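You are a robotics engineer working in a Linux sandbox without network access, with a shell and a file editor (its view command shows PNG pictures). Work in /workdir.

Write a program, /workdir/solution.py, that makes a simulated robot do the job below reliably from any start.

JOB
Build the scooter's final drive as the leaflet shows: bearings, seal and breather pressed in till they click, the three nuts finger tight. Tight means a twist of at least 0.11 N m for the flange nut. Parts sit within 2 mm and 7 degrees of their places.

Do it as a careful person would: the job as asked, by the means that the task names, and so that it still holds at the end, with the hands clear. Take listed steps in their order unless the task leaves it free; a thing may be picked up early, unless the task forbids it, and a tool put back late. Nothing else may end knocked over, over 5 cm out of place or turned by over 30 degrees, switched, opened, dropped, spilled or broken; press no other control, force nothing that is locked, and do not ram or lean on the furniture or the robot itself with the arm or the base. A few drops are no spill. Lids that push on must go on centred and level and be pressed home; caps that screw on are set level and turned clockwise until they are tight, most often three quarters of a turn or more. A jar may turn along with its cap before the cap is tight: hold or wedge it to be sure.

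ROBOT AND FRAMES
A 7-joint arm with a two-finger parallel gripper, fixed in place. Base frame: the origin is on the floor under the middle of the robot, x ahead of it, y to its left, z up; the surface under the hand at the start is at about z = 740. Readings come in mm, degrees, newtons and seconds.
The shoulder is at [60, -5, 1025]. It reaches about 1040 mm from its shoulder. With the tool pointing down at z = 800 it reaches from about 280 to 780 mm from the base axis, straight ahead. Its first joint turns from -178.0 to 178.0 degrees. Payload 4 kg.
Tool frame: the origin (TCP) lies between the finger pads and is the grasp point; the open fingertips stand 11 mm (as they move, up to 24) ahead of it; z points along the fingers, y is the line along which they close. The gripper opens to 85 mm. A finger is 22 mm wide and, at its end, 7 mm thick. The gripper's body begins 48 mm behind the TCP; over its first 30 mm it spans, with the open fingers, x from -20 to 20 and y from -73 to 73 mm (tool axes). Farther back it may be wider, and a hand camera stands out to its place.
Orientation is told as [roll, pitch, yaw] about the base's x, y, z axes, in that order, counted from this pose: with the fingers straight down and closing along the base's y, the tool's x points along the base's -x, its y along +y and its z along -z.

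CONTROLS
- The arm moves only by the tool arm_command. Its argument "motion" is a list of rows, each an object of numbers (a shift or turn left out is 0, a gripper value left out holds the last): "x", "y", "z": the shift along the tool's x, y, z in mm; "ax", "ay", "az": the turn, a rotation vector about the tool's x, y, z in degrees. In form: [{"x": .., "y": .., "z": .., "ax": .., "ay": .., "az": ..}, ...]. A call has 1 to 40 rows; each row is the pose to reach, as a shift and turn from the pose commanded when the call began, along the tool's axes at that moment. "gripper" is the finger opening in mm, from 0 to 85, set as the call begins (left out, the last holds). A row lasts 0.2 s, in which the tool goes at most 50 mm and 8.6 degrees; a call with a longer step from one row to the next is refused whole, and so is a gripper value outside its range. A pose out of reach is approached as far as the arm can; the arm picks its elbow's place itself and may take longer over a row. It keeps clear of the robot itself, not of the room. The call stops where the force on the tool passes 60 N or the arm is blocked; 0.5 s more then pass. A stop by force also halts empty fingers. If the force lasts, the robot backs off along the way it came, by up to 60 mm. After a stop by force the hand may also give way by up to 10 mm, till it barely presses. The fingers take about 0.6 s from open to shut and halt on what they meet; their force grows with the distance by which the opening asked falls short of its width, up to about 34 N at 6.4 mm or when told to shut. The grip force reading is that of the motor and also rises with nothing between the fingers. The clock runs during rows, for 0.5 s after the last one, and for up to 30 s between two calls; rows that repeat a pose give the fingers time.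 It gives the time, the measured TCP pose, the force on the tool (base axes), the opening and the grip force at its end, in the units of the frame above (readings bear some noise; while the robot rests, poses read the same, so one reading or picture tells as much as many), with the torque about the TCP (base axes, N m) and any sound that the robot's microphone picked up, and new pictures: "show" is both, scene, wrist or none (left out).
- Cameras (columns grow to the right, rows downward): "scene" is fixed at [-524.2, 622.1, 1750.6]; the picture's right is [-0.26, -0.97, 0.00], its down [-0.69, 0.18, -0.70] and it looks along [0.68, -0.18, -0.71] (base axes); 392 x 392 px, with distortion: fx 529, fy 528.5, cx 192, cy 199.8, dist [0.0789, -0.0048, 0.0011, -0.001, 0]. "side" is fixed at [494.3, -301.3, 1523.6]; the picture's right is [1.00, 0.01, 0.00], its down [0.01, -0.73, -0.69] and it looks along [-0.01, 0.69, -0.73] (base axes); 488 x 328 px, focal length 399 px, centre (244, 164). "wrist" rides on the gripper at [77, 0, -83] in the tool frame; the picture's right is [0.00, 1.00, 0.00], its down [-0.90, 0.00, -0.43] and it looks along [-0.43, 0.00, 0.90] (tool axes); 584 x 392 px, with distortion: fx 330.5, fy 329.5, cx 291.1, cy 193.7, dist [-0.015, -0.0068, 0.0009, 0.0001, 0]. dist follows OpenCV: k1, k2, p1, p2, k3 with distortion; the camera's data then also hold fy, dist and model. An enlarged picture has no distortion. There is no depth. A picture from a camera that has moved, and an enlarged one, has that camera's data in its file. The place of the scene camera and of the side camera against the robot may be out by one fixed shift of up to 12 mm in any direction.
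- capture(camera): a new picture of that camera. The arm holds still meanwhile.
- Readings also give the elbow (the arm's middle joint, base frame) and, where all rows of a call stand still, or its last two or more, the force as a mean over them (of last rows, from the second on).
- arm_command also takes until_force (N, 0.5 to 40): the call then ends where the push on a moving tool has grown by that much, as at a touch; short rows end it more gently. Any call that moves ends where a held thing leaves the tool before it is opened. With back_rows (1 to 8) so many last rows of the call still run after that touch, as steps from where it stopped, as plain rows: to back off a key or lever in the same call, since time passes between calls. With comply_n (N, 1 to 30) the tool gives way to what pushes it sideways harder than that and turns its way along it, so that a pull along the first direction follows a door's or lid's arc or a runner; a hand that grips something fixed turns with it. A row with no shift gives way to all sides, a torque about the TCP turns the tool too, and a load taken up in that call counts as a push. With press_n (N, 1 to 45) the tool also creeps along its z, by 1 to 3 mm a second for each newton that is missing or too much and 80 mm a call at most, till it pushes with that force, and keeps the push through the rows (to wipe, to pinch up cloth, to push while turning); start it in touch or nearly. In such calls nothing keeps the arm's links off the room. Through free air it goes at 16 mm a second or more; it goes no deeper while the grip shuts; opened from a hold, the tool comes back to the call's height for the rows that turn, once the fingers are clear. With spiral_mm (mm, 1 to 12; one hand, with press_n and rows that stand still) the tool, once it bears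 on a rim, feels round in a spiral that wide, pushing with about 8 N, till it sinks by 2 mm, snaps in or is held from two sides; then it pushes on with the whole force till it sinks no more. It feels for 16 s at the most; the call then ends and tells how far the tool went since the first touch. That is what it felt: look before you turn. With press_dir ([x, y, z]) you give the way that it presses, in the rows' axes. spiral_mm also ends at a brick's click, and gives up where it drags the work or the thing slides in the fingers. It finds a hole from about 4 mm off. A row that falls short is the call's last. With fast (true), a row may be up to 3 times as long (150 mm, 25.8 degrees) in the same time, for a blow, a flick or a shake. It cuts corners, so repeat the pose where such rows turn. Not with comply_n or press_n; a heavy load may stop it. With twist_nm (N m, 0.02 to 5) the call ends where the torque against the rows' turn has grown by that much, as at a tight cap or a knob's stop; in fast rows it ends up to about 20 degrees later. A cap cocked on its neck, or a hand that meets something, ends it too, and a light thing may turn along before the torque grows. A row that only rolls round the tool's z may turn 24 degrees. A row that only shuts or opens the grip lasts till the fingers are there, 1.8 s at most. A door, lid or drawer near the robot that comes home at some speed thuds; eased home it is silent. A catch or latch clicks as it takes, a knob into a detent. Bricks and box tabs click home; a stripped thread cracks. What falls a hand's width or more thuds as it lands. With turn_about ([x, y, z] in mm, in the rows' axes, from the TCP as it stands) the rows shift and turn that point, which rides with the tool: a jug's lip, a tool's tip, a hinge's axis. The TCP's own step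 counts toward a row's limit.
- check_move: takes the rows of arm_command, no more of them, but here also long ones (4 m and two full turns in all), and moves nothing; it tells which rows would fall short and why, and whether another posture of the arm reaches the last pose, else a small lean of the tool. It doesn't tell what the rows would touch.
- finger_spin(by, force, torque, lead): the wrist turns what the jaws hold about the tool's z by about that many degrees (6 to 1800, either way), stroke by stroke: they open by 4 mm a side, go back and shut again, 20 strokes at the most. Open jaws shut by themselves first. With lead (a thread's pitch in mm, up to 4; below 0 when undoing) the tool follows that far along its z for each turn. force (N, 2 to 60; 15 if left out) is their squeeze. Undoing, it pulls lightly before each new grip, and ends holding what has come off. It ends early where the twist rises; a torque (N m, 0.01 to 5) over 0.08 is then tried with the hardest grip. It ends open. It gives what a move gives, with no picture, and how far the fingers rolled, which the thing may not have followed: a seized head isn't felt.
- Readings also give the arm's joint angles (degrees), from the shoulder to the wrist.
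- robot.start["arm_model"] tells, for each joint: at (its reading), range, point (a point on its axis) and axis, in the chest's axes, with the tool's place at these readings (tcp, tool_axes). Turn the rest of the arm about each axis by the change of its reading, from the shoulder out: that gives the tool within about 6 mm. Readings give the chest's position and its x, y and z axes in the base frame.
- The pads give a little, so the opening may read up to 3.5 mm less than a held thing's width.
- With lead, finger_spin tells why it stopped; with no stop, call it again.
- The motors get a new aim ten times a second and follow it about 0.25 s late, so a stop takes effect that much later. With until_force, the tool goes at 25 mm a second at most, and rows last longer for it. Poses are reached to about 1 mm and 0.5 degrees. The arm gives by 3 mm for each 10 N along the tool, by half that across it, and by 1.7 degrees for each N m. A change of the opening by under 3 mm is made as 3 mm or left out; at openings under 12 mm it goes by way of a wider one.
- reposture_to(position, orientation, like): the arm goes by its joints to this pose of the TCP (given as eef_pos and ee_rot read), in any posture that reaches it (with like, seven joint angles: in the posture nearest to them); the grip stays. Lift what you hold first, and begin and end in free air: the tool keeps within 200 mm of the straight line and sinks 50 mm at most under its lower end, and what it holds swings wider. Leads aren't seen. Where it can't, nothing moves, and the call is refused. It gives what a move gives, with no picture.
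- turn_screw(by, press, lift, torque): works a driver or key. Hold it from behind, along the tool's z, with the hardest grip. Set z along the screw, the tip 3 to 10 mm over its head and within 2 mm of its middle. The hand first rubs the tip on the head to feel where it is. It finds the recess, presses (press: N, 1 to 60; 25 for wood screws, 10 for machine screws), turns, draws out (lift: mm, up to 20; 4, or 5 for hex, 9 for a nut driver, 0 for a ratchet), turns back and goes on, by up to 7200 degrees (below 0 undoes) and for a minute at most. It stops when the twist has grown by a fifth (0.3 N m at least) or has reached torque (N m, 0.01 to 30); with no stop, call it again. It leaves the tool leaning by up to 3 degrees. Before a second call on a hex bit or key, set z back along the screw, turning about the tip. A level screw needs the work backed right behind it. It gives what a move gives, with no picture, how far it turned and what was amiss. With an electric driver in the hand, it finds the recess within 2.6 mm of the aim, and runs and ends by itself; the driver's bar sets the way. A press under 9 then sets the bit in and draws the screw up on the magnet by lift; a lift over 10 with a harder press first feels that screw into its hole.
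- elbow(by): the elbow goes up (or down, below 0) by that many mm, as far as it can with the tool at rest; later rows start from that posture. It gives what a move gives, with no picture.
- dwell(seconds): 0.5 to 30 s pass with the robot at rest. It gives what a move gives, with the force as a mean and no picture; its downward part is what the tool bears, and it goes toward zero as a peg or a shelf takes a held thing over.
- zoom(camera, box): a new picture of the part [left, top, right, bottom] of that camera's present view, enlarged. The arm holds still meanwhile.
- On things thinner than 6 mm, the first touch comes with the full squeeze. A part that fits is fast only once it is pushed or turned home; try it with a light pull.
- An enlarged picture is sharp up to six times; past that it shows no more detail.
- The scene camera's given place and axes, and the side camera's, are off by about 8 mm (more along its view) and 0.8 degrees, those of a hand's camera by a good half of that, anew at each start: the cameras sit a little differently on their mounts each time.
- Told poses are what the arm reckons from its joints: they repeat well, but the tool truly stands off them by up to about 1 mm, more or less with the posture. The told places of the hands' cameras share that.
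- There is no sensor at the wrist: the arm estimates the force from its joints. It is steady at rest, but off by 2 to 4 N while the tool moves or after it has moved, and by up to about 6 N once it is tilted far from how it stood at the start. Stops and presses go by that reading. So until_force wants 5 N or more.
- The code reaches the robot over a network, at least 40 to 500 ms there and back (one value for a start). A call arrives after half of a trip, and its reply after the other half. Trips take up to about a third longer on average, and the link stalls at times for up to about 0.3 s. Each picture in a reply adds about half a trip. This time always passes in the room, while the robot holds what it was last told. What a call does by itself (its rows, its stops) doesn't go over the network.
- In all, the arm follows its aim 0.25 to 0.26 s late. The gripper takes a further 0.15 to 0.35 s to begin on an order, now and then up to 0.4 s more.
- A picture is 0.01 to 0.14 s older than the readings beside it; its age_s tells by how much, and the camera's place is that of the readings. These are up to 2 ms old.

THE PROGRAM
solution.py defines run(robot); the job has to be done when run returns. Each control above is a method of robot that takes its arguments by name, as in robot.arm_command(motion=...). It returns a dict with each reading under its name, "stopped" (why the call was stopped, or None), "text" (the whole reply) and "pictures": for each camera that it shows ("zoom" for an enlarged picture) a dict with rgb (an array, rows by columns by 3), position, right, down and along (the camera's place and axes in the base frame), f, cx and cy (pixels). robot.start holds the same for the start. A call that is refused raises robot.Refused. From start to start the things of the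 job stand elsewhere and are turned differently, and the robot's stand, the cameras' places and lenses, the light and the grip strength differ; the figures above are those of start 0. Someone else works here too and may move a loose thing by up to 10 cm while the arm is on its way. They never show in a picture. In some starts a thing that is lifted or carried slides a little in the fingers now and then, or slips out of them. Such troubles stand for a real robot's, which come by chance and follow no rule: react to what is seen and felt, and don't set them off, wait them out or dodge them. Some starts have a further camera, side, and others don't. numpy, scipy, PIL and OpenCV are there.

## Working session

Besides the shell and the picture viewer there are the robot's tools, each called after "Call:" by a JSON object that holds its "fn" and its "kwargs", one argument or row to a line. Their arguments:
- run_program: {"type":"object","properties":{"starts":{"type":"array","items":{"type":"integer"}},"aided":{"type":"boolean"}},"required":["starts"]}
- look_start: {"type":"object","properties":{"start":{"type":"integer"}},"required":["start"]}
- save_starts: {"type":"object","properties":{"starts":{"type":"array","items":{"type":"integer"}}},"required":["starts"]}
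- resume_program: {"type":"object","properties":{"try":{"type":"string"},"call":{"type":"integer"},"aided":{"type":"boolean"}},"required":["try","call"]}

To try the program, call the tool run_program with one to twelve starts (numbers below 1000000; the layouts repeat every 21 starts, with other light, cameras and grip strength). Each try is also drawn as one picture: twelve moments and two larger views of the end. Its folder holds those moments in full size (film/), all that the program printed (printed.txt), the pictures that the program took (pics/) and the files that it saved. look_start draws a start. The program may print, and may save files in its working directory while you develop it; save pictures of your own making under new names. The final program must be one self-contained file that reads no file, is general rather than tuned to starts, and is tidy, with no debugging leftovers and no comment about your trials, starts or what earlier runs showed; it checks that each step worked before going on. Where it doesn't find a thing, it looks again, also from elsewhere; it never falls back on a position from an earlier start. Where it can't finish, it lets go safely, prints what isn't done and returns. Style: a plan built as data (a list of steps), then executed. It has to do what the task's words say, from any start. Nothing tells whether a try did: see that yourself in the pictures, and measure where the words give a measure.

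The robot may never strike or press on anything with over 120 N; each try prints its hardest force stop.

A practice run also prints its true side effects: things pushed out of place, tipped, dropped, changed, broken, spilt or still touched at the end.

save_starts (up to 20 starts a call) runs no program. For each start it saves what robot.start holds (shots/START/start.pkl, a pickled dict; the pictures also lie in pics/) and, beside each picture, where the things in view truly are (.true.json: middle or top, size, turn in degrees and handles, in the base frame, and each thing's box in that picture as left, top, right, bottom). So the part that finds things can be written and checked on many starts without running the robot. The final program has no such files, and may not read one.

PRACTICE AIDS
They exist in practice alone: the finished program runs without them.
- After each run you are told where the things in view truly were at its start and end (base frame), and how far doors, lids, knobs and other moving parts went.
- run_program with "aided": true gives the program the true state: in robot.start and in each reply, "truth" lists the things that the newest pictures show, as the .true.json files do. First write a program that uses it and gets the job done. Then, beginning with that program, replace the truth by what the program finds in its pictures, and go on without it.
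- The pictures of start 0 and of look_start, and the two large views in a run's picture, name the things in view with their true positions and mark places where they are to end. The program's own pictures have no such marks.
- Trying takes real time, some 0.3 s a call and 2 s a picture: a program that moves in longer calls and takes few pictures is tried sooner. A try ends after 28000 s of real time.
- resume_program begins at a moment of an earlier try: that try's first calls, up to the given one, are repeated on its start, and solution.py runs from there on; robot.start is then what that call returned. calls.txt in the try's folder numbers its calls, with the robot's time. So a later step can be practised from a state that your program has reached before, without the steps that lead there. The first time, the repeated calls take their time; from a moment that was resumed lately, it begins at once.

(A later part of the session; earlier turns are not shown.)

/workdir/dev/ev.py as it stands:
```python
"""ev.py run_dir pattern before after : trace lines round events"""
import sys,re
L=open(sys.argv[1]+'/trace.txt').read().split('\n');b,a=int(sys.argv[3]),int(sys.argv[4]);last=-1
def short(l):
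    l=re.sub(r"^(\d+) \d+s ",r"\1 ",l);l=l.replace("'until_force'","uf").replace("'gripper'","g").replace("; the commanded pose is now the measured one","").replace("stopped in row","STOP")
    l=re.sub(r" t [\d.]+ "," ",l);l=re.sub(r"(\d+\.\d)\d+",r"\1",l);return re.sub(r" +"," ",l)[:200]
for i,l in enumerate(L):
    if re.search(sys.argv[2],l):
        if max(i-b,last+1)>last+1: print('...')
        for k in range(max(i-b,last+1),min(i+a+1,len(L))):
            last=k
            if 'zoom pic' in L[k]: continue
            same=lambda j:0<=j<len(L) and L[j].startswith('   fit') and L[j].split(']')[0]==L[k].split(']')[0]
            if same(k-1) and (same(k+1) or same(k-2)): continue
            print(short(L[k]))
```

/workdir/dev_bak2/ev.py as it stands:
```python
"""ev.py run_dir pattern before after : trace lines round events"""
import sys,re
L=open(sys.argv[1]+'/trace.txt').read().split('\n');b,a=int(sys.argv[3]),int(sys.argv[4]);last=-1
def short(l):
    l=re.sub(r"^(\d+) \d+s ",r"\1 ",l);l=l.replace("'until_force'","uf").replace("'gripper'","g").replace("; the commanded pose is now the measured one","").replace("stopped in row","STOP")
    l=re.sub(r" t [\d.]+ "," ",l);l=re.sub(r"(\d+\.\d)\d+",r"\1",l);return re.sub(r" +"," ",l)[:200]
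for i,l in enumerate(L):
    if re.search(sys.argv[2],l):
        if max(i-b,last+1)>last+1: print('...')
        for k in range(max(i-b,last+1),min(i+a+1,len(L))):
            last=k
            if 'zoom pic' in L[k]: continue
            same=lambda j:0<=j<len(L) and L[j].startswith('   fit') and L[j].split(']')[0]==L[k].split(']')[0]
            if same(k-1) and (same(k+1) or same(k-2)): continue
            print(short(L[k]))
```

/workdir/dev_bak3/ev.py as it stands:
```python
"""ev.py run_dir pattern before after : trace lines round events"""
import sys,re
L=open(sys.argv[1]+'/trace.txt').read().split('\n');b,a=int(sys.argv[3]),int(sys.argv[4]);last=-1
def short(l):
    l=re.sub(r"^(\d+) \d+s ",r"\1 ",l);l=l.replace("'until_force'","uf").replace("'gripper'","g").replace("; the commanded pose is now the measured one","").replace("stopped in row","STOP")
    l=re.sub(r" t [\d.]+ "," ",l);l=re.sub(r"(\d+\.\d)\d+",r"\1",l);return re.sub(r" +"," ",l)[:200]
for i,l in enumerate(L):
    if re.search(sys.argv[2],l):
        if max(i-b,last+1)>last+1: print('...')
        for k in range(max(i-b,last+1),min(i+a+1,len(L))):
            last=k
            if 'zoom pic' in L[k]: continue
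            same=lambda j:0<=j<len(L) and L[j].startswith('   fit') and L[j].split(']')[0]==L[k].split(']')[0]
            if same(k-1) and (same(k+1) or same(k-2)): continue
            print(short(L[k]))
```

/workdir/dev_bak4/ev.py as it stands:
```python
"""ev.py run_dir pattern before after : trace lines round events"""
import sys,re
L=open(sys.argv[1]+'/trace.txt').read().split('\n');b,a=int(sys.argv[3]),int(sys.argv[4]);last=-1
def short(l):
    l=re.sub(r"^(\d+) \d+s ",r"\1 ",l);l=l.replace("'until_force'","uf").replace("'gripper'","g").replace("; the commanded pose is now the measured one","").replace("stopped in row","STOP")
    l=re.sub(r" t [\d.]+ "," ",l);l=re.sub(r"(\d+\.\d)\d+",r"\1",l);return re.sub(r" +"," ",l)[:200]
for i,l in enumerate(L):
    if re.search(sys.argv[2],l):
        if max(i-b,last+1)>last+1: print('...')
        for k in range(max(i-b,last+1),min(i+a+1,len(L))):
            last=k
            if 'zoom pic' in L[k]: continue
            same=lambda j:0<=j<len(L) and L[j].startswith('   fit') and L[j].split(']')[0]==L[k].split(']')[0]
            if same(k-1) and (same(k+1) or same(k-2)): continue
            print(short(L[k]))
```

Call:
{"fn": "run_program", "kwargs": {
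  "starts": [12,13,14,15,16,17],
  "aided": true
}}

```text
start 12: the program ran to its end; ended at 3356 s after 1135 calls; force stops 0; side effects: gb lay was dropped, not set down; gb inp was dropped, not set down; gb big was dropped, not set down; gb out was dropped, not set down; picture: runs/023_start12/film.png
truly, at the start (base frame, mm): gear case on its stand middle [488.0, 304.0, 783.0], turned -45.0 degrees; dark countershaft middle [605.0, 159.0, 770.0], turned -45.0 degrees; long output shaft middle [654.0, 110.0, 785.0], turned -45.0 degrees; golden input shaft middle [689.0, 180.0, 769.0], turned -162.0 degrees; large final gear middle [542.0, 78.0, 754.0], turned -45.0 degrees; smaller counter gear middle [610.0, -50.0, 752.0], turned 30.0 degrees; bronze collar middle [831.0, 158.0, 744.0], turned -163.0 degrees; countershaft washer middle [753.0, 11.0, 752.0], turned -45.0 degrees; case dowel middle [705.0, -37.0, 755.0], turned -45.0 degrees; case dowel middle [663.0, -80.0, 755.0], turned -45.0 degrees; green case gasket middle [208.0, 409.0, 752.0], turned -33.0 degrees; gear case cover middle [288.0, 532.0, 774.0], turned -33.0 degrees; ball bearing middle [640.0, 305.0, 745.0], turned 117.0 degrees; ball bearing middle [761.0, 116.0, 749.0], turned 171.0 degrees; ball bearing middle [664.0, 19.0, 749.0], turned 3.0 degrees; flange nut middle [196.0, 639.0, 750.0], turned -33.0 degrees
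truly, at the end (base frame, mm): gear case on its stand middle [488.0, 304.0, 783.0], turned -45.0 degrees; dark countershaft middle [595.0, 245.0, 753.0], turned 40.0 degrees; long output shaft middle [654.0, 110.0, 785.0], turned 134.0 degrees; golden input shaft middle [699.0, 151.0, 757.0], turned -141.0 degrees; large final gear middle [551.0, 89.0, 778.0], turned -14.0 degrees; smaller counter gear middle [610.0, -50.0, 752.0], turned 30.0 degrees; bronze collar middle [831.0, 158.0, 744.0], turned -163.0 degrees; countershaft washer middle [753.0, 11.0, 752.0], turned -45.0 degrees; case dowel middle [572.0, 222.0, 744.0], turned -9.0 degrees; case dowel middle [663.0, -80.0, 755.0], turned -45.0 degrees; green case gasket middle [208.0, 409.0, 752.0], turned -33.0 degrees; gear case cover middle [287.0, 534.0, 774.0], turned -33.0 degrees; ball bearing middle [640.0, 305.0, 745.0], turned 117.0 degrees; ball bearing middle [761.0, 116.0, 749.0], turned 171.0 degrees; ball bearing middle [664.0, 19.0, 749.0], turned 3.0 degrees; flange nut middle [196.0, 641.0, 750.0], turned 165.0 degrees
3 dropped
3 no countershaft is to be seen
3 no countershaft is to be seen
3 no countershaft is to be seen
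3 no countershaft is to be seen
3 no countershaft is to be seen
FAILED countershaft
4 dropped
4 the fingers missed the output shaft
5 dropped
5 no large gear is to be seen
5 no large gear is to be seen
FAILED large gear
7 dropped
7 the fingers missed the input shaft
FAILED input shaft
10 dropped
10 the fingers missed the dowel
10 the fingers missed the dowel
10 the fingers missed the dowel
10 the fingers missed the dowel
10 the fingers missed the dowel
FAILED first dowel
14 dropped
18 dropped

start 13: the program ran to its end; ended at 2858 s after 986 calls; force stops 0; side effects: none; picture: runs/023_start13/film.png
truly, at the start (base frame, mm): gear case on its stand middle [461.0, 414.0, 783.0], turned -54.0 degrees; dark countershaft middle [563.0, 256.0, 770.0], turned -44.0 degrees; long output shaft middle [614.0, 207.0, 785.0], turned -44.0 degrees; golden input shaft middle [664.0, 158.0, 770.0], turned -44.0 degrees; large final gear middle [502.0, 173.0, 754.0], turned -44.0 degrees; smaller counter gear middle [564.0, 41.0, 752.0], turned -2.0 degrees; bronze collar middle [833.0, 305.0, 744.0], turned 41.0 degrees; countershaft washer middle [714.0, 110.0, 752.0], turned -44.0 degrees; case dowel middle [667.0, 61.0, 755.0], turned -44.0 degrees; case dowel middle [626.0, 18.0, 755.0], turned -44.0 degrees; green case gasket middle [144.0, 532.0, 752.0], turned -43.0 degrees; gear case cover middle [244.0, 640.0, 774.0], turned -43.0 degrees; ball bearing middle [611.0, 332.0, 749.0], turned 6.0 degrees; ball bearing middle [661.0, 256.0, 749.0], turned -44.0 degrees; ball bearing middle [711.0, 207.0, 749.0], turned -44.0 degrees; flange nut middle [133.0, 720.0, 750.0], turned -43.0 degrees
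truly, at the end (base frame, mm): gear case on its stand middle [461.0, 414.0, 783.0], turned -54.0 degrees; dark countershaft middle [507.0, 354.0, 775.0], turned -148.0 degrees; long output shaft middle [566.0, 292.0, 784.0], turned -110.0 degrees; golden input shaft middle [555.0, 336.0, 753.0], turned 145.0 degrees; large final gear middle [502.0, 174.0, 754.0], turned -81.0 degrees; smaller counter gear middle [564.0, 41.0, 752.0], turned -2.0 degrees; bronze collar middle [833.0, 305.0, 744.0], turned 41.0 degrees; countershaft washer middle [714.0, 110.0, 752.0], turned -44.0 degrees; case dowel middle [555.0, 300.0, 755.0], turned 133.0 degrees; case dowel middle [626.0, 18.0, 755.0], turned -44.0 degrees; green case gasket middle [144.0, 532.0, 752.0], turned -43.0 degrees; gear case cover middle [244.0, 640.0, 774.0], turned -43.0 degrees; ball bearing middle [611.0, 332.0, 749.0], turned 6.0 degrees; ball bearing middle [661.0, 256.0, 749.0], turned -44.0 degrees; ball bearing middle [711.0, 207.0, 749.0], turned -44.0 degrees; flange nut middle [180.0, 608.0, 750.0], turned 25.0 degrees
3 dropped
3 the fingers missed the countershaft
3 no countershaft is to be seen
3 the countershaft is no longer where it was
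3 the fingers missed the countershaft
3 the countershaft is no longer where it was
FAILED countershaft
4 dropped
5 dropped
7 dropped
7 the arm fell short of a pose
7 the arm fell short of a pose
7 the arm fell short of a pose
7 the arm fell short of a pose
7 the arm fell short of a pose
FAILED input shaft
10 dropped
10 the dowel is no longer where it was
10 the dowel is no longer where it was
10 the dowel is no longer where it was
10 the dowel is no longer where it was
10 the dowel is no longer where it was
FAILED first dowel
14 dropped
18 dropped
18 the robot refused a move (it found no way there; nothing mov
18 the robot refused a move (it found no way there; nothing mov
18 the robot refused a move (it found no way there; nothing mov
18 the robot refused a move (it found no way there; nothing mov
FAILED breather

start 14: the program ran to its end; ended at 3470 s after 1340 calls; force stops 0; side effects: none; picture: runs/023_start14/film.png
truly, at the start (base frame, mm): gear case on its stand middle [399.0, 444.0, 783.0], turned -41.0 degrees; dark countershaft middle [499.0, 265.0, 770.0], turned -45.0 degrees; long output shaft middle [548.0, 216.0, 785.0], turned -45.0 degrees; golden input shaft middle [598.0, 166.0, 770.0], turned -45.0 degrees; large final gear middle [436.0, 184.0, 754.0], turned -45.0 degrees; smaller counter gear middle [517.0, 144.0, 752.0], turned 55.0 degrees; bronze collar middle [573.0, 379.0, 744.0], turned -5.0 degrees; countershaft washer middle [647.0, 117.0, 752.0], turned -45.0 degrees; case dowel middle [599.0, 69.0, 755.0], turned -45.0 degrees; case dowel middle [556.0, 26.0, 755.0], turned -45.0 degrees; green case gasket middle [72.0, 514.0, 752.0], turned -40.0 degrees; gear case cover middle [168.0, 626.0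, 774.0], turned -40.0 degrees; ball bearing middle [698.0, 281.0, 745.0], turned -125.0 degrees; ball bearing middle [596.0, 264.0, 749.0], turned -45.0 degrees; ball bearing middle [665.0, 214.0, 749.0], turned -140.0 degrees; flange nut middle [89.0, 743.0, 750.0], turned -40.0 degrees
truly, at the end (base frame, mm): gear case on its stand middle [399.0, 444.0, 783.0], turned -41.0 degrees; dark countershaft middle [426.0, 387.0, 788.0], turned -128.0 degrees; long output shaft middle [543.0, 256.0, 759.0], turned -169.0 degrees; golden input shaft middle [597.0, 167.0, 770.0], turned 23.0 degrees; large final gear middle [445.0, 167.0, 754.0], turned -74.0 degrees; smaller counter gear middle [517.0, 144.0, 752.0], turned 55.0 degrees; bronze collar middle [573.0, 379.0, 744.0], turned -5.0 degrees; countershaft washer middle [647.0, 118.0, 752.0], turned -45.0 degrees; case dowel middle [599.0, 70.0, 755.0], turned 12.0 degrees; green case gasket middle [72.0, 513.0, 752.0], turned -40.0 degrees; gear case cover middle [168.0, 626.0, 774.0], turned -40.0 degrees; ball bearing middle [698.0, 281.0, 745.0], turned -125.0 degrees; ball bearing middle [596.0, 265.0, 749.0], turned -45.0 degrees; ball bearing middle [665.0, 215.0, 749.0], turned -140.0 degrees; flange nut middle [83.0, 736.0, 750.0], turned -41.0 degrees; flange nut middle [53.0, 701.0, 750.0], turned -40.0 degrees
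3 dropped
3 no countershaft is to be seen
3 no countershaft is to be seen
3 no countershaft is to be seen
3 no countershaft is to be seen
3 no countershaft is to be seen
FAILED countershaft
4 dropped
4 no output shaft is to be seen
4 the output shaft is no longer where it was
4 no output shaft is to be seen
4 no output shaft is to be seen
FAILED output shaft
5 dropped
7 dropped
FAILED input shaft
10 dropped
14 dropped
14 the robot refused a move (it found no way there; nothing mov
18 dropped
18 the robot refused a move (it found no way there; nothing mov
18 the robot refused a move (it found no way there; nothing mov
18 the robot refused a move (it found no way there; nothing mov
18 the robot refused a move (it found no way there; nothing mov
FAILED breather

start 15: the program ran to its end; ended at 3162 s after 1164 calls; force stops 0; side effects: none; picture: runs/023_start15/film.png
truly, at the start (base frame, mm): gear case on its stand middle [448.0, 471.0, 783.0], turned -33.0 degrees; dark countershaft middle [534.0, 301.0, 770.0], turned -45.0 degrees; long output shaft middle [583.0, 251.0, 785.0], turned -45.0 degrees; golden input shaft middle [470.0, 111.0, 769.0], turned 34.0 degrees; large final gear middle [471.0, 219.0, 754.0], turned -45.0 degrees; smaller counter gear middle [556.0, 116.0, 752.0], turned 46.0 degrees; bronze collar middle [768.0, 363.0, 744.0], turned 79.0 degrees; countershaft washer middle [682.0, 152.0, 752.0], turned -45.0 degrees; case dowel middle [634.0, 104.0, 755.0], turned -45.0 degrees; case dowel middle [592.0, 62.0, 755.0], turned -45.0 degrees; green case gasket middle [105.0, 552.0, 752.0], turned -50.0 degrees; gear case cover middle [217.0, 647.0, 774.0], turned -50.0 degrees; ball bearing middle [669.0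, 354.0, 745.0], turned 59.0 degrees; ball bearing middle [613.0, 295.0, 749.0], turned 125.0 degrees; ball bearing middle [680.0, 234.0, 749.0], turned 50.0 degrees; flange nut middle [158.0, 775.0, 750.0], turned -50.0 degrees
truly, at the end (base frame, mm): gear case on its stand middle [448.0, 471.0, 783.0], turned -33.0 degrees; dark countershaft middle [522.0, 325.0, 760.0], turned 4.0 degrees; long output shaft middle [518.0, 360.0, 759.0], turned -138.0 degrees; golden input shaft middle [467.0, 110.0, 769.0], turned 157.0 degrees; large final gear middle [472.0, 218.0, 754.0], turned -168.0 degrees; smaller counter gear middle [553.0, 114.0, 752.0], turned 44.0 degrees; bronze collar middle [768.0, 363.0, 744.0], turned 79.0 degrees; countershaft washer middle [693.0, 167.0, 745.0], turned -31.0 degrees; case dowel middle [15.0, 474.0, 744.0], turned -35.0 degrees; case dowel middle [587.0, 57.0, 755.0], turned -58.0 degrees; green case gasket middle [105.0, 552.0, 752.0], turned -50.0 degrees; gear case cover middle [217.0, 647.0, 774.0], turned -50.0 degrees; ball bearing middle [669.0, 354.0, 745.0], turned 59.0 degrees; ball bearing middle [616.0, 290.0, 749.0], turned 124.0 degrees; ball bearing middle [681.0, 228.0, 749.0], turned 48.0 degrees; flange nut middle [164.0, 779.0, 752.0], turned 115.0 degrees
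3 dropped
3 the part slipped out of the fingers
FAILED countershaft
4 dropped
4 the fingers missed the output shaft
4 the fingers missed the output shaft
4 the fingers missed the output shaft
4 the fingers missed the output shaft
4 the fingers missed the output shaft
FAILED output shaft
5 dropped
7 dropped
7 the fingers missed the input shaft
FAILED input shaft
10 dropped
10 the dowel is no longer where it was
14 dropped
14 the fingers missed the nut
14 the fingers missed the nut
FAILED first nut
18 dropped
18 the robot refused a move (it found no way there; nothing mov
18 the robot refused a move (it found no way there; nothing mov
18 the robot refused a move (it found no way there; nothing mov
18 the robot refused a move (it found no way there; nothing mov
FAILED breather

start 16: the program ran to its end; ended at 3936 s after 1508 calls; force stops 0; side effects: none; picture: runs/023_start16/film.png
truly, at the start (base frame, mm): gear case on its stand middle [464.0, 427.0, 783.0], turned -48.0 degrees; dark countershaft middle [569.0, 265.0, 770.0], turned -45.0 degrees; long output shaft middle [619.0, 216.0, 785.0], turned -45.0 degrees; golden input shaft middle [579.0, 23.0, 769.0], turned -122.0 degrees; large final gear middle [506.0, 184.0, 754.0], turned -45.0 degrees; smaller counter gear middle [622.0, 96.0, 752.0], turned 43.0 degrees; bronze collar middle [750.0, 301.0, 744.0], turned 81.0 degrees; countershaft washer middle [718.0, 117.0, 752.0], turned -45.0 degrees; case dowel middle [670.0, 69.0, 755.0], turned -45.0 degrees; green case gasket middle [153.0, 528.0, 752.0], turned -41.0 degrees; gear case cover middle [248.0, 639.0, 774.0], turned -41.0 degrees; ball bearing middle [617.0, 313.0, 749.0], turned -45.0 degrees; ball bearing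 middle [532.0, 78.0, 749.0], turned -112.0 degrees; ball bearing middle [716.0, 214.0, 749.0], turned -45.0 degrees; flange nut middle [170.0, 757.0, 750.0], turned -41.0 degrees; flange nut middle [134.0, 715.0, 750.0], turned -41.0 degrees
truly, at the end (base frame, mm): gear case on its stand middle [464.0, 427.0, 783.0], turned -48.0 degrees; dark countershaft middle [556.0, 333.0, 753.0], turned -156.0 degrees; long output shaft middle [647.0, 254.0, 753.0], turned -64.0 degrees; golden input shaft middle [594.0, 16.0, 757.0], turned -105.0 degrees; large final gear middle [518.0, 173.0, 778.0], turned -135.0 degrees; smaller counter gear middle [622.0, 96.0, 752.0], turned 43.0 degrees; bronze collar middle [750.0, 301.0, 744.0], turned 81.0 degrees; countershaft washer middle [718.0, 116.0, 752.0], turned -45.0 degrees; case dowel middle [670.0, 69.0, 755.0], turned -142.0 degrees; case dowel middle [627.0, 26.0, 755.0], turned -45.0 degrees; green case gasket middle [153.0, 528.0, 752.0], turned -41.0 degrees; gear case cover middle [248.0, 639.0, 774.0], turned -41.0 degrees; ball bearing middle [617.0, 314.0, 749.0], turned -45.0 degrees; ball bearing middle [532.0, 78.0, 749.0], turned -112.0 degrees; ball bearing middle [716.0, 214.0, 749.0], turned -45.0 degrees; flange nut middle [169.0, 756.0, 750.0], turned 25.0 degrees
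3 dropped
3 no countershaft is to be seen
3 no countershaft is to be seen
3 no countershaft is to be seen
3 no countershaft is to be seen
3 no countershaft is to be seen
FAILED countershaft
4 dropped
4 the fingers missed the output shaft
4 the fingers missed the output shaft
4 the output shaft is no longer where it was
4 no output shaft is to be seen
4 no output shaft is to be seen
FAILED output shaft
5 dropped
5 no large gear is to be seen
5 no large gear is to be seen
5 no large gear is to be seen
5 no large gear is to be seen
FAILED large gear
7 dropped
7 the fingers missed the input shaft
7 the fingers missed the input shaft
7 the fingers missed the input shaft
FAILED input shaft
10 dropped
10 the part slipped out of the fingers
14 dropped
18 dropped
18 the fingers missed the breather
18 the fingers missed the breather
18 the fingers missed the breather
18 the fingers missed the breather
18 the fingers missed the breather
FAILED breather

start 17: the program ran to its end; ended at 2784 s after 1014 calls; force stops 0; side effects: none; picture: runs/023_start17/film.png
truly, at the start (base frame, mm): gear case on its stand middle [592.0, 26.0, 783.0], turned -80.0 degrees; dark countershaft middle [540.0, -165.0, 770.0], turned -90.0 degrees; long output shaft middle [540.0, -235.0, 785.0], turned -90.0 degrees; golden input shaft middle [552.0, -320.0, 769.0], turned -43.0 degrees; large final gear middle [438.0, -178.0, 754.0], turned -90.0 degrees; smaller counter gear middle [407.0, -284.0, 752.0], turned 163.0 degrees; bronze collar middle [663.0, -327.0, 744.0], turned 53.0 degrees; countershaft washer middle [540.0, -375.0, 752.0], turned -90.0 degrees; case dowel middle [472.0, -375.0, 755.0], turned -90.0 degrees; case dowel middle [412.0, -375.0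, 755.0], turned -90.0 degrees; green case gasket middle [416.0, 313.0, 752.0], turned -91.0 degrees; gear case cover middle [563.0, 310.0, 774.0], turned -91.0 degrees; ball bearing middle [629.0, -144.0, 749.0], turned 32.0 degrees; ball bearing middle [608.0, -235.0, 749.0], turned -90.0 degrees; ball bearing middle [608.0, -305.0, 749.0], turned -90.0 degrees; flange nut middle [604.0, 445.0, 750.0], turned -91.0 degrees
truly, at the end (base frame, mm): gear case on its stand middle [592.0, 26.0, 783.0], turned -80.0 degrees; dark countershaft middle [596.0, -10.0, 771.0], turned -30.0 degrees; long output shaft middle [513.0, -186.0, 753.0], turned 45.0 degrees; golden input shaft middle [564.0, -309.0, 757.0], turned 84.0 degrees; large final gear middle [507.0, -70.0, 750.0], turned 18.0 degrees; smaller counter gear middle [408.0, -282.0, 752.0], turned 163.0 degrees; bronze collar middle [663.0, -327.0, 744.0], turned 53.0 degrees; countershaft washer middle [546.0, -371.0, 752.0], turned -87.0 degrees; case dowel middle [473.0, -359.0, 752.0], turned -132.0 degrees; case dowel middle [413.0, -372.0, 755.0], turned -102.0 degrees; green case gasket middle [416.0, 313.0, 752.0], turned -91.0 degrees; gear case cover middle [563.0, 310.0, 774.0], turned -91.0 degrees; ball bearing middle [600.0, -149.0, 749.0], turned 8.0 degrees; ball bearing middle [598.0, -235.0, 749.0], turned -94.0 degrees; ball bearing middle [603.0, -304.0, 749.0], turned -92.0 degrees; flange nut middle [603.0, 446.0, 750.0], turned -44.0 degrees
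3 dropped
3 no countershaft is to be seen
3 no countershaft is to be seen
3 no countershaft is to be seen
3 no countershaft is to be seen
3 no countershaft is to be seen
FAILED countershaft
4 dropped
4 the fingers missed the output shaft
4 the fingers missed the output shaft
FAILED output shaft
5 dropped
7 dropped
FAILED input shaft
10 dropped
10 the fingers missed the dowel
10 the fingers missed the dowel
10 the fingers missed the dowel
10 the fingers missed the dowel
FAILED first dowel
14 dropped
18 dropped
```

```bash
cd /workdir; python3 dev/rs.py runs/023_start1[2-7] | cut -c1-330; python3 dev/ev.py runs/023_start13 "no way there" 4 0 | head -12 | cut -c1-170;  python3 dev/ev.py runs/023_start14 "no way there" 4 0 | head -14 | cut -c1-170; python3 dev/ev.py runs/023_start13 "fell short" 5 0 | head -20 | cut -c1-250
```

```text
== runs/023_start12
3 DROP #0p24:0.3! c0.27 c0.22 #1p35:0.31! c0.25 c0.29 c0.22 #2p49:0.27! c0.2 c0.16 #3p60:0.3! c0.15 #4p71:0.21! c0.22 #5p79:0.26! c0.28 c0.27 c0.2 #6p93:0.22! c0.31 <ountershaft is to > FAILED
4 DROP #7p159:0.58/t84 c0.59 @[159,-19,16] G11.5 <fingers missed the> #8p167:0.37/t85 c0.59 @[162,-17,15] G4.1 #9p175:0.73/t0 c0.73 @[256,-20,45]
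5 DROP #10p189:0.62/t165 c0.63 @[113,-20,19] G11.0 #11p197:0.7/t180 c0.72 @[197,-125,14] G40.5 #12p205:0.7/t180 c0.74 @[176,-76,14] G31.9 #13p213:0.08! #14p218:0.07! #15p223:0.07! #16p228:0.1! #17p233:0.05! #18p238:0.07! #19p243:0.12! <arge gear is to be> FAILED
7 DROP #20p273:0.52/t75 c0.53 @[202,44,18] G3.5 #21p281:0.42! c0.39 @[230,60,30] G26.9 <fingers missed the> #22p289:0.53/t75 c0.57 @[167,0,17] G4.1 #23p297:0.43! c0.42 @[234,60,30] G26.6 #24p305:0.38/t0 c0.39 @[241,48,29] G4.8 FAILED
10 DROP #25p316:0.42! c0.48 @[117,1,4] G1.1 <fingers missed the> #26p324:0.44/t90 c0.48 @[117,1,4] G0.0 <fingers missed the> #27p332:0.44! c0.33 c0.46 @[117,1,4] G0.0 <fingers missed the> #28p343:0.45/t90 c0.5 @[117,2,4] G0.0 <fingers missed the> #29p351:0.42/t90 c0.46 @[117,1,4] G0.0 <fingers missed the> FAILED
14 DROP #30p362:0.72/t17 c0.75 @[-287,33,54] G3.1 #31p370:0.9/t0 c0.9 @[-446,32,11]
18 DROP #32:n c0.96 @[-366,-181,11] G16.8 #33:n c0.74 @[-394,-179,12] G12.0 #34:n c0.92 @[-403,-186,12]
== runs/023_start13
3 DROP #0p24:0.19! #1p29:0.23! c0.19 #2p37:0.19! #3p42:0.28! c0.25 c0.32 c0.28 #4p56:0.26! c0.26 c0.24 c0.2 #5p70:0.28! c0.22 c0.25 #6p81:0.37! c0.38 @[179,228,28] G0.0 <fingers missed the> #7p89:0.32! c0.28 c0.26 c0.27 #8p103:0.15! #9p108:0.28! #10p119:0.16! #11p124:0.19! #12p129:0.13! #13p134:0.29! c0.31 c0.32 <ountershaft is 
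4 DROP #22p258:0.49/t0 c0.74 @[160,14,44]
5 DROP #23p272:0.73/t11 c0.77 @[158,-48,20] G14.2 #24p280:0.75/t0 c0.77 @[219,-106,15]
7 DROP #25p294:0.54/t75 c0.53 @[118,31,14] G2.8 <arm fell short of > #26p302:0.52/t75 c0.53 @[118,31,14] G3.0 <arm fell short of > #27p310:0.52/t75 c0.53 @[118,31,14] G2.9 <arm fell short of > #28p318:0.52/t75 c0.52 @[118,31,14] G2.9 <arm fell short of > #29p326:0.51/t75 c0.5 @[118,31,14] G2.9 <arm fell short of > FAILED
10 DROP #30p337:0.65/t0 c0.63 @[146,10,15] <dowel is no longer> <dowel is no longer> <dowel is no longer> <dowel is no longer> <dowel is no longer> FAILED
14 DROP #31p363:0.86/t0 c0.89 @[-321,-116,11]
18 DROP #32:n c0.74 @[-196,-85,12] G3.6 <robot refused a mo> <robot refused a mo> <robot refused a mo> <robot refused a mo> FAILED
== runs/023_start14
3 DROP #0p24:0.27/t19 c0.28 #1p32:0.31! c0.31 #2p40:0.31! c0.31 c0.3 c0.3 #3p54:0.24! c0.19 c0.21 #4p68:0.2! #5p73:0.21! c0.2 #6p84:0.22! <ountershaft is to > FAILED
4 DROP #7p147:0.28! c0.3 c0.29 c0.25 #8p161:0.19! #9p166:0.22! c0.31 c0.26 c0.33 #10p180:0.24! c0.2 c0.21 #11p194:0.26! c0.22 #12p208:0.17! #13p213:0.23! c0.19 c0.21 c0.22 <utput shaft is to > <output shaft is no> #14p252:0.34/t92 c0.33 c0.31 c0.45 @[294,-46,13] G8.9 #15p266:0.36! c0.37 c0.31 c0.35 #16p280:0.22! c0.18 #17p288:0.
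5 DROP #22p359:0.59/t180 c0.66 @[75,-165,10] G52.3 #23p367:0.65/t160 c0.69 @[157,-161,17] G40.2 #24p375:0.76/t0 c0.77 @[218,-178,15]
7 DROP #25p389:0.53/t91 c0.54 @[170,-47,18] G4.7 #26p397:0.39/t0 c0.4 @[327,-77,31] G33.0 #27p405:0.31/t74 c0.51 @[304,-77,18] G21.1 #28p413:0.4! c0.39 @[329,-76,31] G33.3 #29p421:0.51/t75 c0.5 @[303,-76,18] G20.9 FAILED
10 DROP #30p432:0.64/t90 c0.69 @[354,-124,9] G19.2 #31p440:0.47/t125 c0.56 @[406,-139,13] G22.6 #32p448:0.76/t180 c0.77 @[397,-148,16]
14 DROP #33p462:0.92/t180 c0.93 @[-350,-65,11] G4.4 #34p470:0.55/t100 c0.65 @[-427,20,13] G2.8 <robot refused a mo> #35p478:0.54/t100 c0.48 @[-422,36,7] G3.7 #36p486:0.91/t0 c0.91 @[-430,11,11]
18 DROP #37:n c0.73 @[-279,-190,12] G0.2 <robot refused a mo> <robot refused a mo> <robot refused a mo> <robot refused a mo> FAILED
== runs/023_start15
3 DROP #0p24:0.25! c0.27 c0.24 #1p35:0.52/t104 c0.55 @[82,-188,13] G9.5 #2p43:0.34! c0.33 c0.48 @[142,-81,20] G24.1 #3p54:0.51/t106 c0.56 @[145,-118,18] G16.3
3 SLIP #4p62:0.49/t122 c0.53 @[159,-109,23] G18.6 #5p70:0.27! c0.16 c0.18 c0.39 @[192,-96,21] G20.7 FAILED
4 DROP #6p87:0.43! c0.44 @[140,-24,5] G10.6 <fingers missed the> #7p95:0.42! c0.44 @[143,-24,10] G4.2 <fingers missed the> #8p103:0.42! c0.44 @[146,-25,10] G4.7 <fingers missed the> #9p111:0.44! c0.45 @[146,-25,10] G4.9 <fingers missed the> #10p119:0.42! c0.45 @[146,-26,12] G4.2 <fingers missed the> FAILED
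5 DROP #11p130:0.7/t20 c0.73 @[128,-34,30] G6.4 #12p138:0.74/t0 c0.76 @[156,-200,15]
7 DROP #13p152:0.5/t75 c0.5 @[-28,-97,14] G16.8 #14p160:0.39! c0.4 @[213,-291,30] G24.9 #15p168:0.52/t90 c0.55 @[190,-278,18] G16.6 #16p176:0.4! c0.39 @[215,-296,31] G39.7 <fingers missed the> #17p184:0.58/t75 c0.58 @[241,-219,18] G4.5 FAILED
10 DROP #18p195:0.41! c0.33 c0.37 c0.38 #19p209:0.13! #20p214:0.37! c0.44 c0.25 c0.41 #21p228:0.2! c0.19 #22p236:0.71/t0 c0.71 @[339,-273,16] <dowel is no longer> #23p247:0.27! c0.25 c0.27 c0.28 #24p261:0.21! c0.18 #25p269:0.35! c0.31 c0.32 c0.34 #26p283:0.2! #27p288:0.41! c0.39 c0.41 c0.26 #28p302:0.13! #29p307:0.34! c0.31 c0.3
14 DROP #30p329:0.85/t180 c0.87 @[-224,-7,52] G4.0 #31p337:0.53/t100 c0.6 @[-408,107,12] G9.4 #32p345:0.54/t100 c0.51 @[-404,109,13] G8.2 <fingers missed the> #33p353:0.51! c0.49 @[-405,110,9] G3.9 <fingers missed the> #34p361:0.53/t100 c0.53 @[-404,109,13] G8.4 FAILED
18 DROP #35:n c0.97 @[-440,-111,11] G4.6 <robot refused a mo> <robot refused a mo> <robot refused a mo> <robot refused a mo> FAILED
== runs/023_start16
3 DROP #0p24:0.21! c0.21 c0.17 #1p35:0.32! c0.28 c0.24 #2p46:0.2! c0.14 #3p54:0.22! c0.23 #4p62:0.21! c0.24 #5p70:0.32! c0.29 c0.28 #6p84:0.32! c0.35 c0.31 <ountershaft is to > FAILED
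4 DROP #7p153:0.34! c0.29 c0.4 c0.29 #8p167:0.21! c0.19 #9p175:0.43! c0.37 c0.38 c0.4 @[255,30,12] G27.1 <fingers missed the> #10p189:0.42! c0.37 c0.43 @[252,21,13] G31.4 <fingers missed the> #11p200:0.33! c0.38 c0.27 #12p214:0.2! c0.28 #13p222:0.2! c0.19 #14p230:0.24! c0.16 c0.25 c0.22 #15p244:0.23! #16p252:0.31! c0.23 c0.29 c0
5 DROP #25p382:0.69/t177 c0.69 @[114,-84,11] G3.5 #26p390:0.11! #27p395:0.07! #28p400:0.07! #29p405:0.05! #30p410:0.11! #31p415:0.06! #32p420:0.08! <arge gear is to be> FAILED
7 DROP #33p470:0.56/t73 c0.57 @[119,-58,14] G4.2 #34p478:0.44! c0.44 @[386,-177,30] G26.9 #35p486:0.53/t75 c0.54 @[392,-174,18] G5.0 <fingers missed the> #36p494:0.55/t75 c0.55 @[394,-176,17] G4.0 <fingers missed the> #37p502:0.56/t75 c0.55 @[394,-175,17] G3.4 <fingers missed the> FAILED
10 DROP #38p513:0.65/t90 c0.66 @[225,-46,8] G18.7
10 SLIP #39p521:0.66/t90 c0.69 @[217,-52,8] G25.9 #40p529:0.48/t57 c0.6 @[414,-75,13] G8.2 #41p537:0.81/t0 c0.82 @[404,-85,15]
14 DROP #42p551:0.52/t101 c0.66 @[-184,-2,12] G16.3 #43p559:0.93/t0 c0.93 @[-442,-1,11]
18 DROP #44:n c0.72 @[-229,-89,12] G0.0 <fingers missed the> #45:n c0.73 @[-229,-88,12] G0.0 <fingers missed the> #46:n c0.73 @[-229,-88,12] G0.0 <fingers missed the> #47:n c0.73 @[-229,-88,12] G0.0 <fingers missed the> #48:n c0.74 @[-229,-88,12] G0.0 <fingers missed the> FAILED
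== runs/023_start17
3 DROP #0p24:0.34! c0.26 c0.19 #1p35:0.16! #2p40:0.18! #3p45:0.35! c0.29 c0.24 c0.28 #4p59:0.19! #5p64:0.3! c0.33 c0.18 c0.13 #6p78:0.35! c0.26 c0.22 <ountershaft is to > FAILED
4 DROP #7p147:0.41! c0.45 @[156,-13,8] G8.1 <fingers missed the> #8p155:0.42! c0.46 @[156,-13,8] G0.8 <fingers missed the> #9p163:0.62/t98 c0.65 @[156,-52,16] G4.0 #10p171:0.58/t99 c0.59 @[219,-130,17] G38.9 #11p179:0.37! c0.35 c0.38 c0.43 @[221,-129,19] G36.3 FAILED
5 DROP #12p196:0.73/t0 c0.72 @[79,-101,10]
7 DROP #13p210:0.3! c0.24 #14p218:0.54/t74 c0.57 @[100,-181,15] G24.5 #15p226:0.4! c0.39 @[340,-99,31] G19.2 #16p234:0.54/t89 c0.54 @[348,-91,18] G3.6 #17p242:0.5/t75 c0.49 @[355,-112,18] G8.0 #18p250:0.38! c0.38 @[330,-96,31] G20.4 FAILED
10 DROP #19p261:0.63/t90 c0.67 @[161,-70,8] G5.9 <fingers missed the> #20p269:0.68/t90 c0.68 @[161,-70,9] G0.0 <fingers missed the> #21p277:0.64/t90 c0.69 @[160,-70,8] G0.0 #22p285:0.67/t50 c0.56 @[361,-191,14] G27.1 <fingers missed the> #23p293:0.66/t50 c0.7 @[360,-188,14] G27.7 <fingers missed the> FAILED
14 DROP #24p304:0.69/t0 c0.89 @[-341,31,53] G5.4 #25p312:0.91/t0 c0.91 @[-410,88,10]
18 DROP #26:n c0.73 @[-338,-106,12] G0.7 #27:n c0.76 @[-458,-136,12] G33.3 #28:n c0.97 @[-453,-129,12]
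...
967 arm 4 {} [16.5, 583.2, 794.7] [0.1, 60.0, -104.6] F [-2.7, 2.7, -0.3] w 23.9 0.0 e 1168 
968 arm 4 {} [16.0, 583.3, 881.2] [0.2, 60.0, -104.6] F [-1.7, 1.8, -0.7] w 23.9 0.0 e 1249 
969 arm 5 {} [20.9, 517.8, 998.8] [0.3, 60.0, -104.5] F [-3.1, 3.0, -1.2] w 23.9 0.1 e 1363 
970 dwe 0 {'seconds': 0.5} [21.1, 517.7, 999.1] [0.2, 60.1, -104.5] F [-3.0, 3.2, -1.0] w 23.9 0.1 e 1363 
# TROUBLE the robot refused a move (it found no way there; nothing moved)
971 arm 4 {} [20.9, 516.4, 881.9] [0.2, 60.0, -104.5] F [-2.6, 2.7, -0.3] w 23.9 0.1 e 1258 
972 arm 4 {} [20.4, 518.7, 1000.8] [0.2, 60.1, -104.5] F [-2.8, 4.0, -1.2] w 23.9 0.1 e 1367 
973 dwe 0 {'seconds': 0.5} [20.5, 518.6, 1000.5] [0.2, 60.0, -104.5] F [-2.8, 4.0, -1.3] w 23.9 0.0 e 1367 
# TROUBLE the robot refused a move (it found no way there; nothing moved)
974 arm 4 {} [20.5, 518.3, 881.3] [0.2, 60.1, -104.5] F [-2.3, 2.5, -1.0] w 23.9 0.1 e 1259 
975 arm 4 {} [20.4, 518.3, 1000.0] [0.2, 60.0, -104.5] F [-2.0, 3.1, 0.0] w 23.9 0.0 e 1366 
...
1211 arm 4 {} [75.5, 734.3, 796.1] [-0.1, 60.0, -149.9] F [-3.7, -1.0, 1.8] w 27.0 0.0 e 1116 
1212 arm 4 {} [74.6, 734.2, 884.0] [0.3, 60.0, -149.6] F [-1.9, -1.1, 2.3] w 27.0 0.0 e 1177 
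1213 arm 8 {} [70.5, 519.5, 1001.6] [0.2, 59.9, -149.6] F [-1.9, -1.1, 1.3] w 27.0 0.0 e 1331 
1214 dwe 0 {'seconds': 0.5} [70.8, 519.8, 1001.4] [0.3, 60.0, -149.6] F [-1.9, -1.1, 1.4] w 27.0 0.1 e 1331 
# TROUBLE the robot refused a move (it found no way there; nothing moved)
...
1319 arm 4 {} [-43.7, 581.9, 807.6] [0.0, -49.9, -149.8] F [-0.6, -3.0, 1.1] w 23.9 0.0 e 1108 
1320 arm 3 {} [-43.6, 581.3, 882.9] [0.0, -49.8, -149.8] F [1.1, -2.5, 1.2] w 23.9 0.2 e 1149 
1321 arm 5 {} [-31.6, 512.3, 1001.2] [0.0, -49.8, -149.8] F [0.6, -1.7, 2.7] w 23.9 0.1 e 1273 
1322 dwe 0 {'seconds': 0.5} [-31.8, 512.5, 1000.7] [0.0, -49.9, -149.8] F [0.4, -1.8, 2.5] w 23.9 0.1 e 1272 
# TROUBLE the robot refused a move (it found no way there; nothing moved)
1323 arm 4 {} [-31.9, 511.9, 882.1] [0.0, -49.9, -149.8] F [0.7, -2.1, 1.9] w 23.9 0.0 e 1227 
1324 arm 4 {} [-31.3, 511.2, 1001.2] [0.0, -49.8, -149.8] F [0.4, -1.8, 1.4] w 23.9 0.1 e 1273 
...
# find_fallen (([555.0, 336.1, 754.1], 74), 'case', [118.0, 31.0, 14.0]) cpu 23
# plan_cross_grasp (array([ 34., 604., 775., 44., -13., -15.]), np.float64(27.4), 'room 2.8', 'low 4.3') cpu 3
718 arm 2 {} [537.7, 343.8, 899.7] [0.0, 0.2, -23.9] F [-1.4, 1.5, 1.0] w 85.3 0.1 e 1306 
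719 arm 11 {g: 36.4} [490.5, 290.4, 899.7] [0.0, 0.1, -102.3] F [-0.5, 1.4, 0.8] w 35.9 0.0 e 1364 
720 arm 9 {} [565.7, 340.4, 899.3] [-14.9, -13.4, -101.9] F [-3.1, 1.3, 0.5] w 35.9 0.1 e 1142 out of reach, approached as far as the arm can: row 7 (row 7: joint 6 at its end (1 is at the shoulder); 
# TROUBLE the arm fell short of a pose
...
# find_fallen (([554.9, 336.1, 754.3], 74), 'case', [118.0, 31.0, 14.0]) cpu 29
# plan_cross_grasp (array([ 34., 604., 775., 44., -13., -15.]), np.float64(27.4), 'room 3.0', 'low 4.5') cpu 3
741 arm 2 {} [537.5, 344.0, 898.9] [0.4, 0.0, -24.4] F [-0.3, 1.1, 0.3] w 85.3 0.0 e 1310 
742 arm 11 {g: 36.4} [491.5, 290.2, 899.2] [0.1, 0.1, -101.9] F [0.0, 0.9, -0.1] w 36.9 0.0 e 1363 
743 arm 9 {} [565.4, 340.2, 898.1] [-14.9, -13.4, -102.0] F [-2.1, 1.9, 0.3] w 36.9 0.1 e 1145 out of reach, approached as far as the arm can: row 7 (row 7: joint 6 at its end (1 is at the shoulder); 
# TROUBLE the arm fell short of a pose
...
# find_fallen (([554.9, 336.1, 754.4], 74), 'case', [118.0, 31.0, 14.0]) cpu 29
# plan_cross_grasp (array([ 34., 604., 775., 44., -13., -15.]), np.float64(27.4), 'room 2.9', 'low 4.6') cpu 3
764 arm 2 {} [537.3, 344.5, 899.5] [-0.1, -0.1, -24.2] F [-0.6, 1.7, -1.2] w 85.3 0.0 e 1308 
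765 arm 11 {g: 36.4} [490.9, 290.7, 899.2] [0.0, 0.0, -102.2] F [-0.2, 1.9, -0.4] w 36.4 0.1 e 1362 
766 arm 9 {} [566.4, 340.6, 898.8] [-14.9, -13.3, -102.3] F [-2.3, 0.9, 0.1] w 36.4 0.1 e 1141 out of reach, approached as far as the arm can: row 7 (row 7: joint 6 at its end (1 is at the shoulder); 
```

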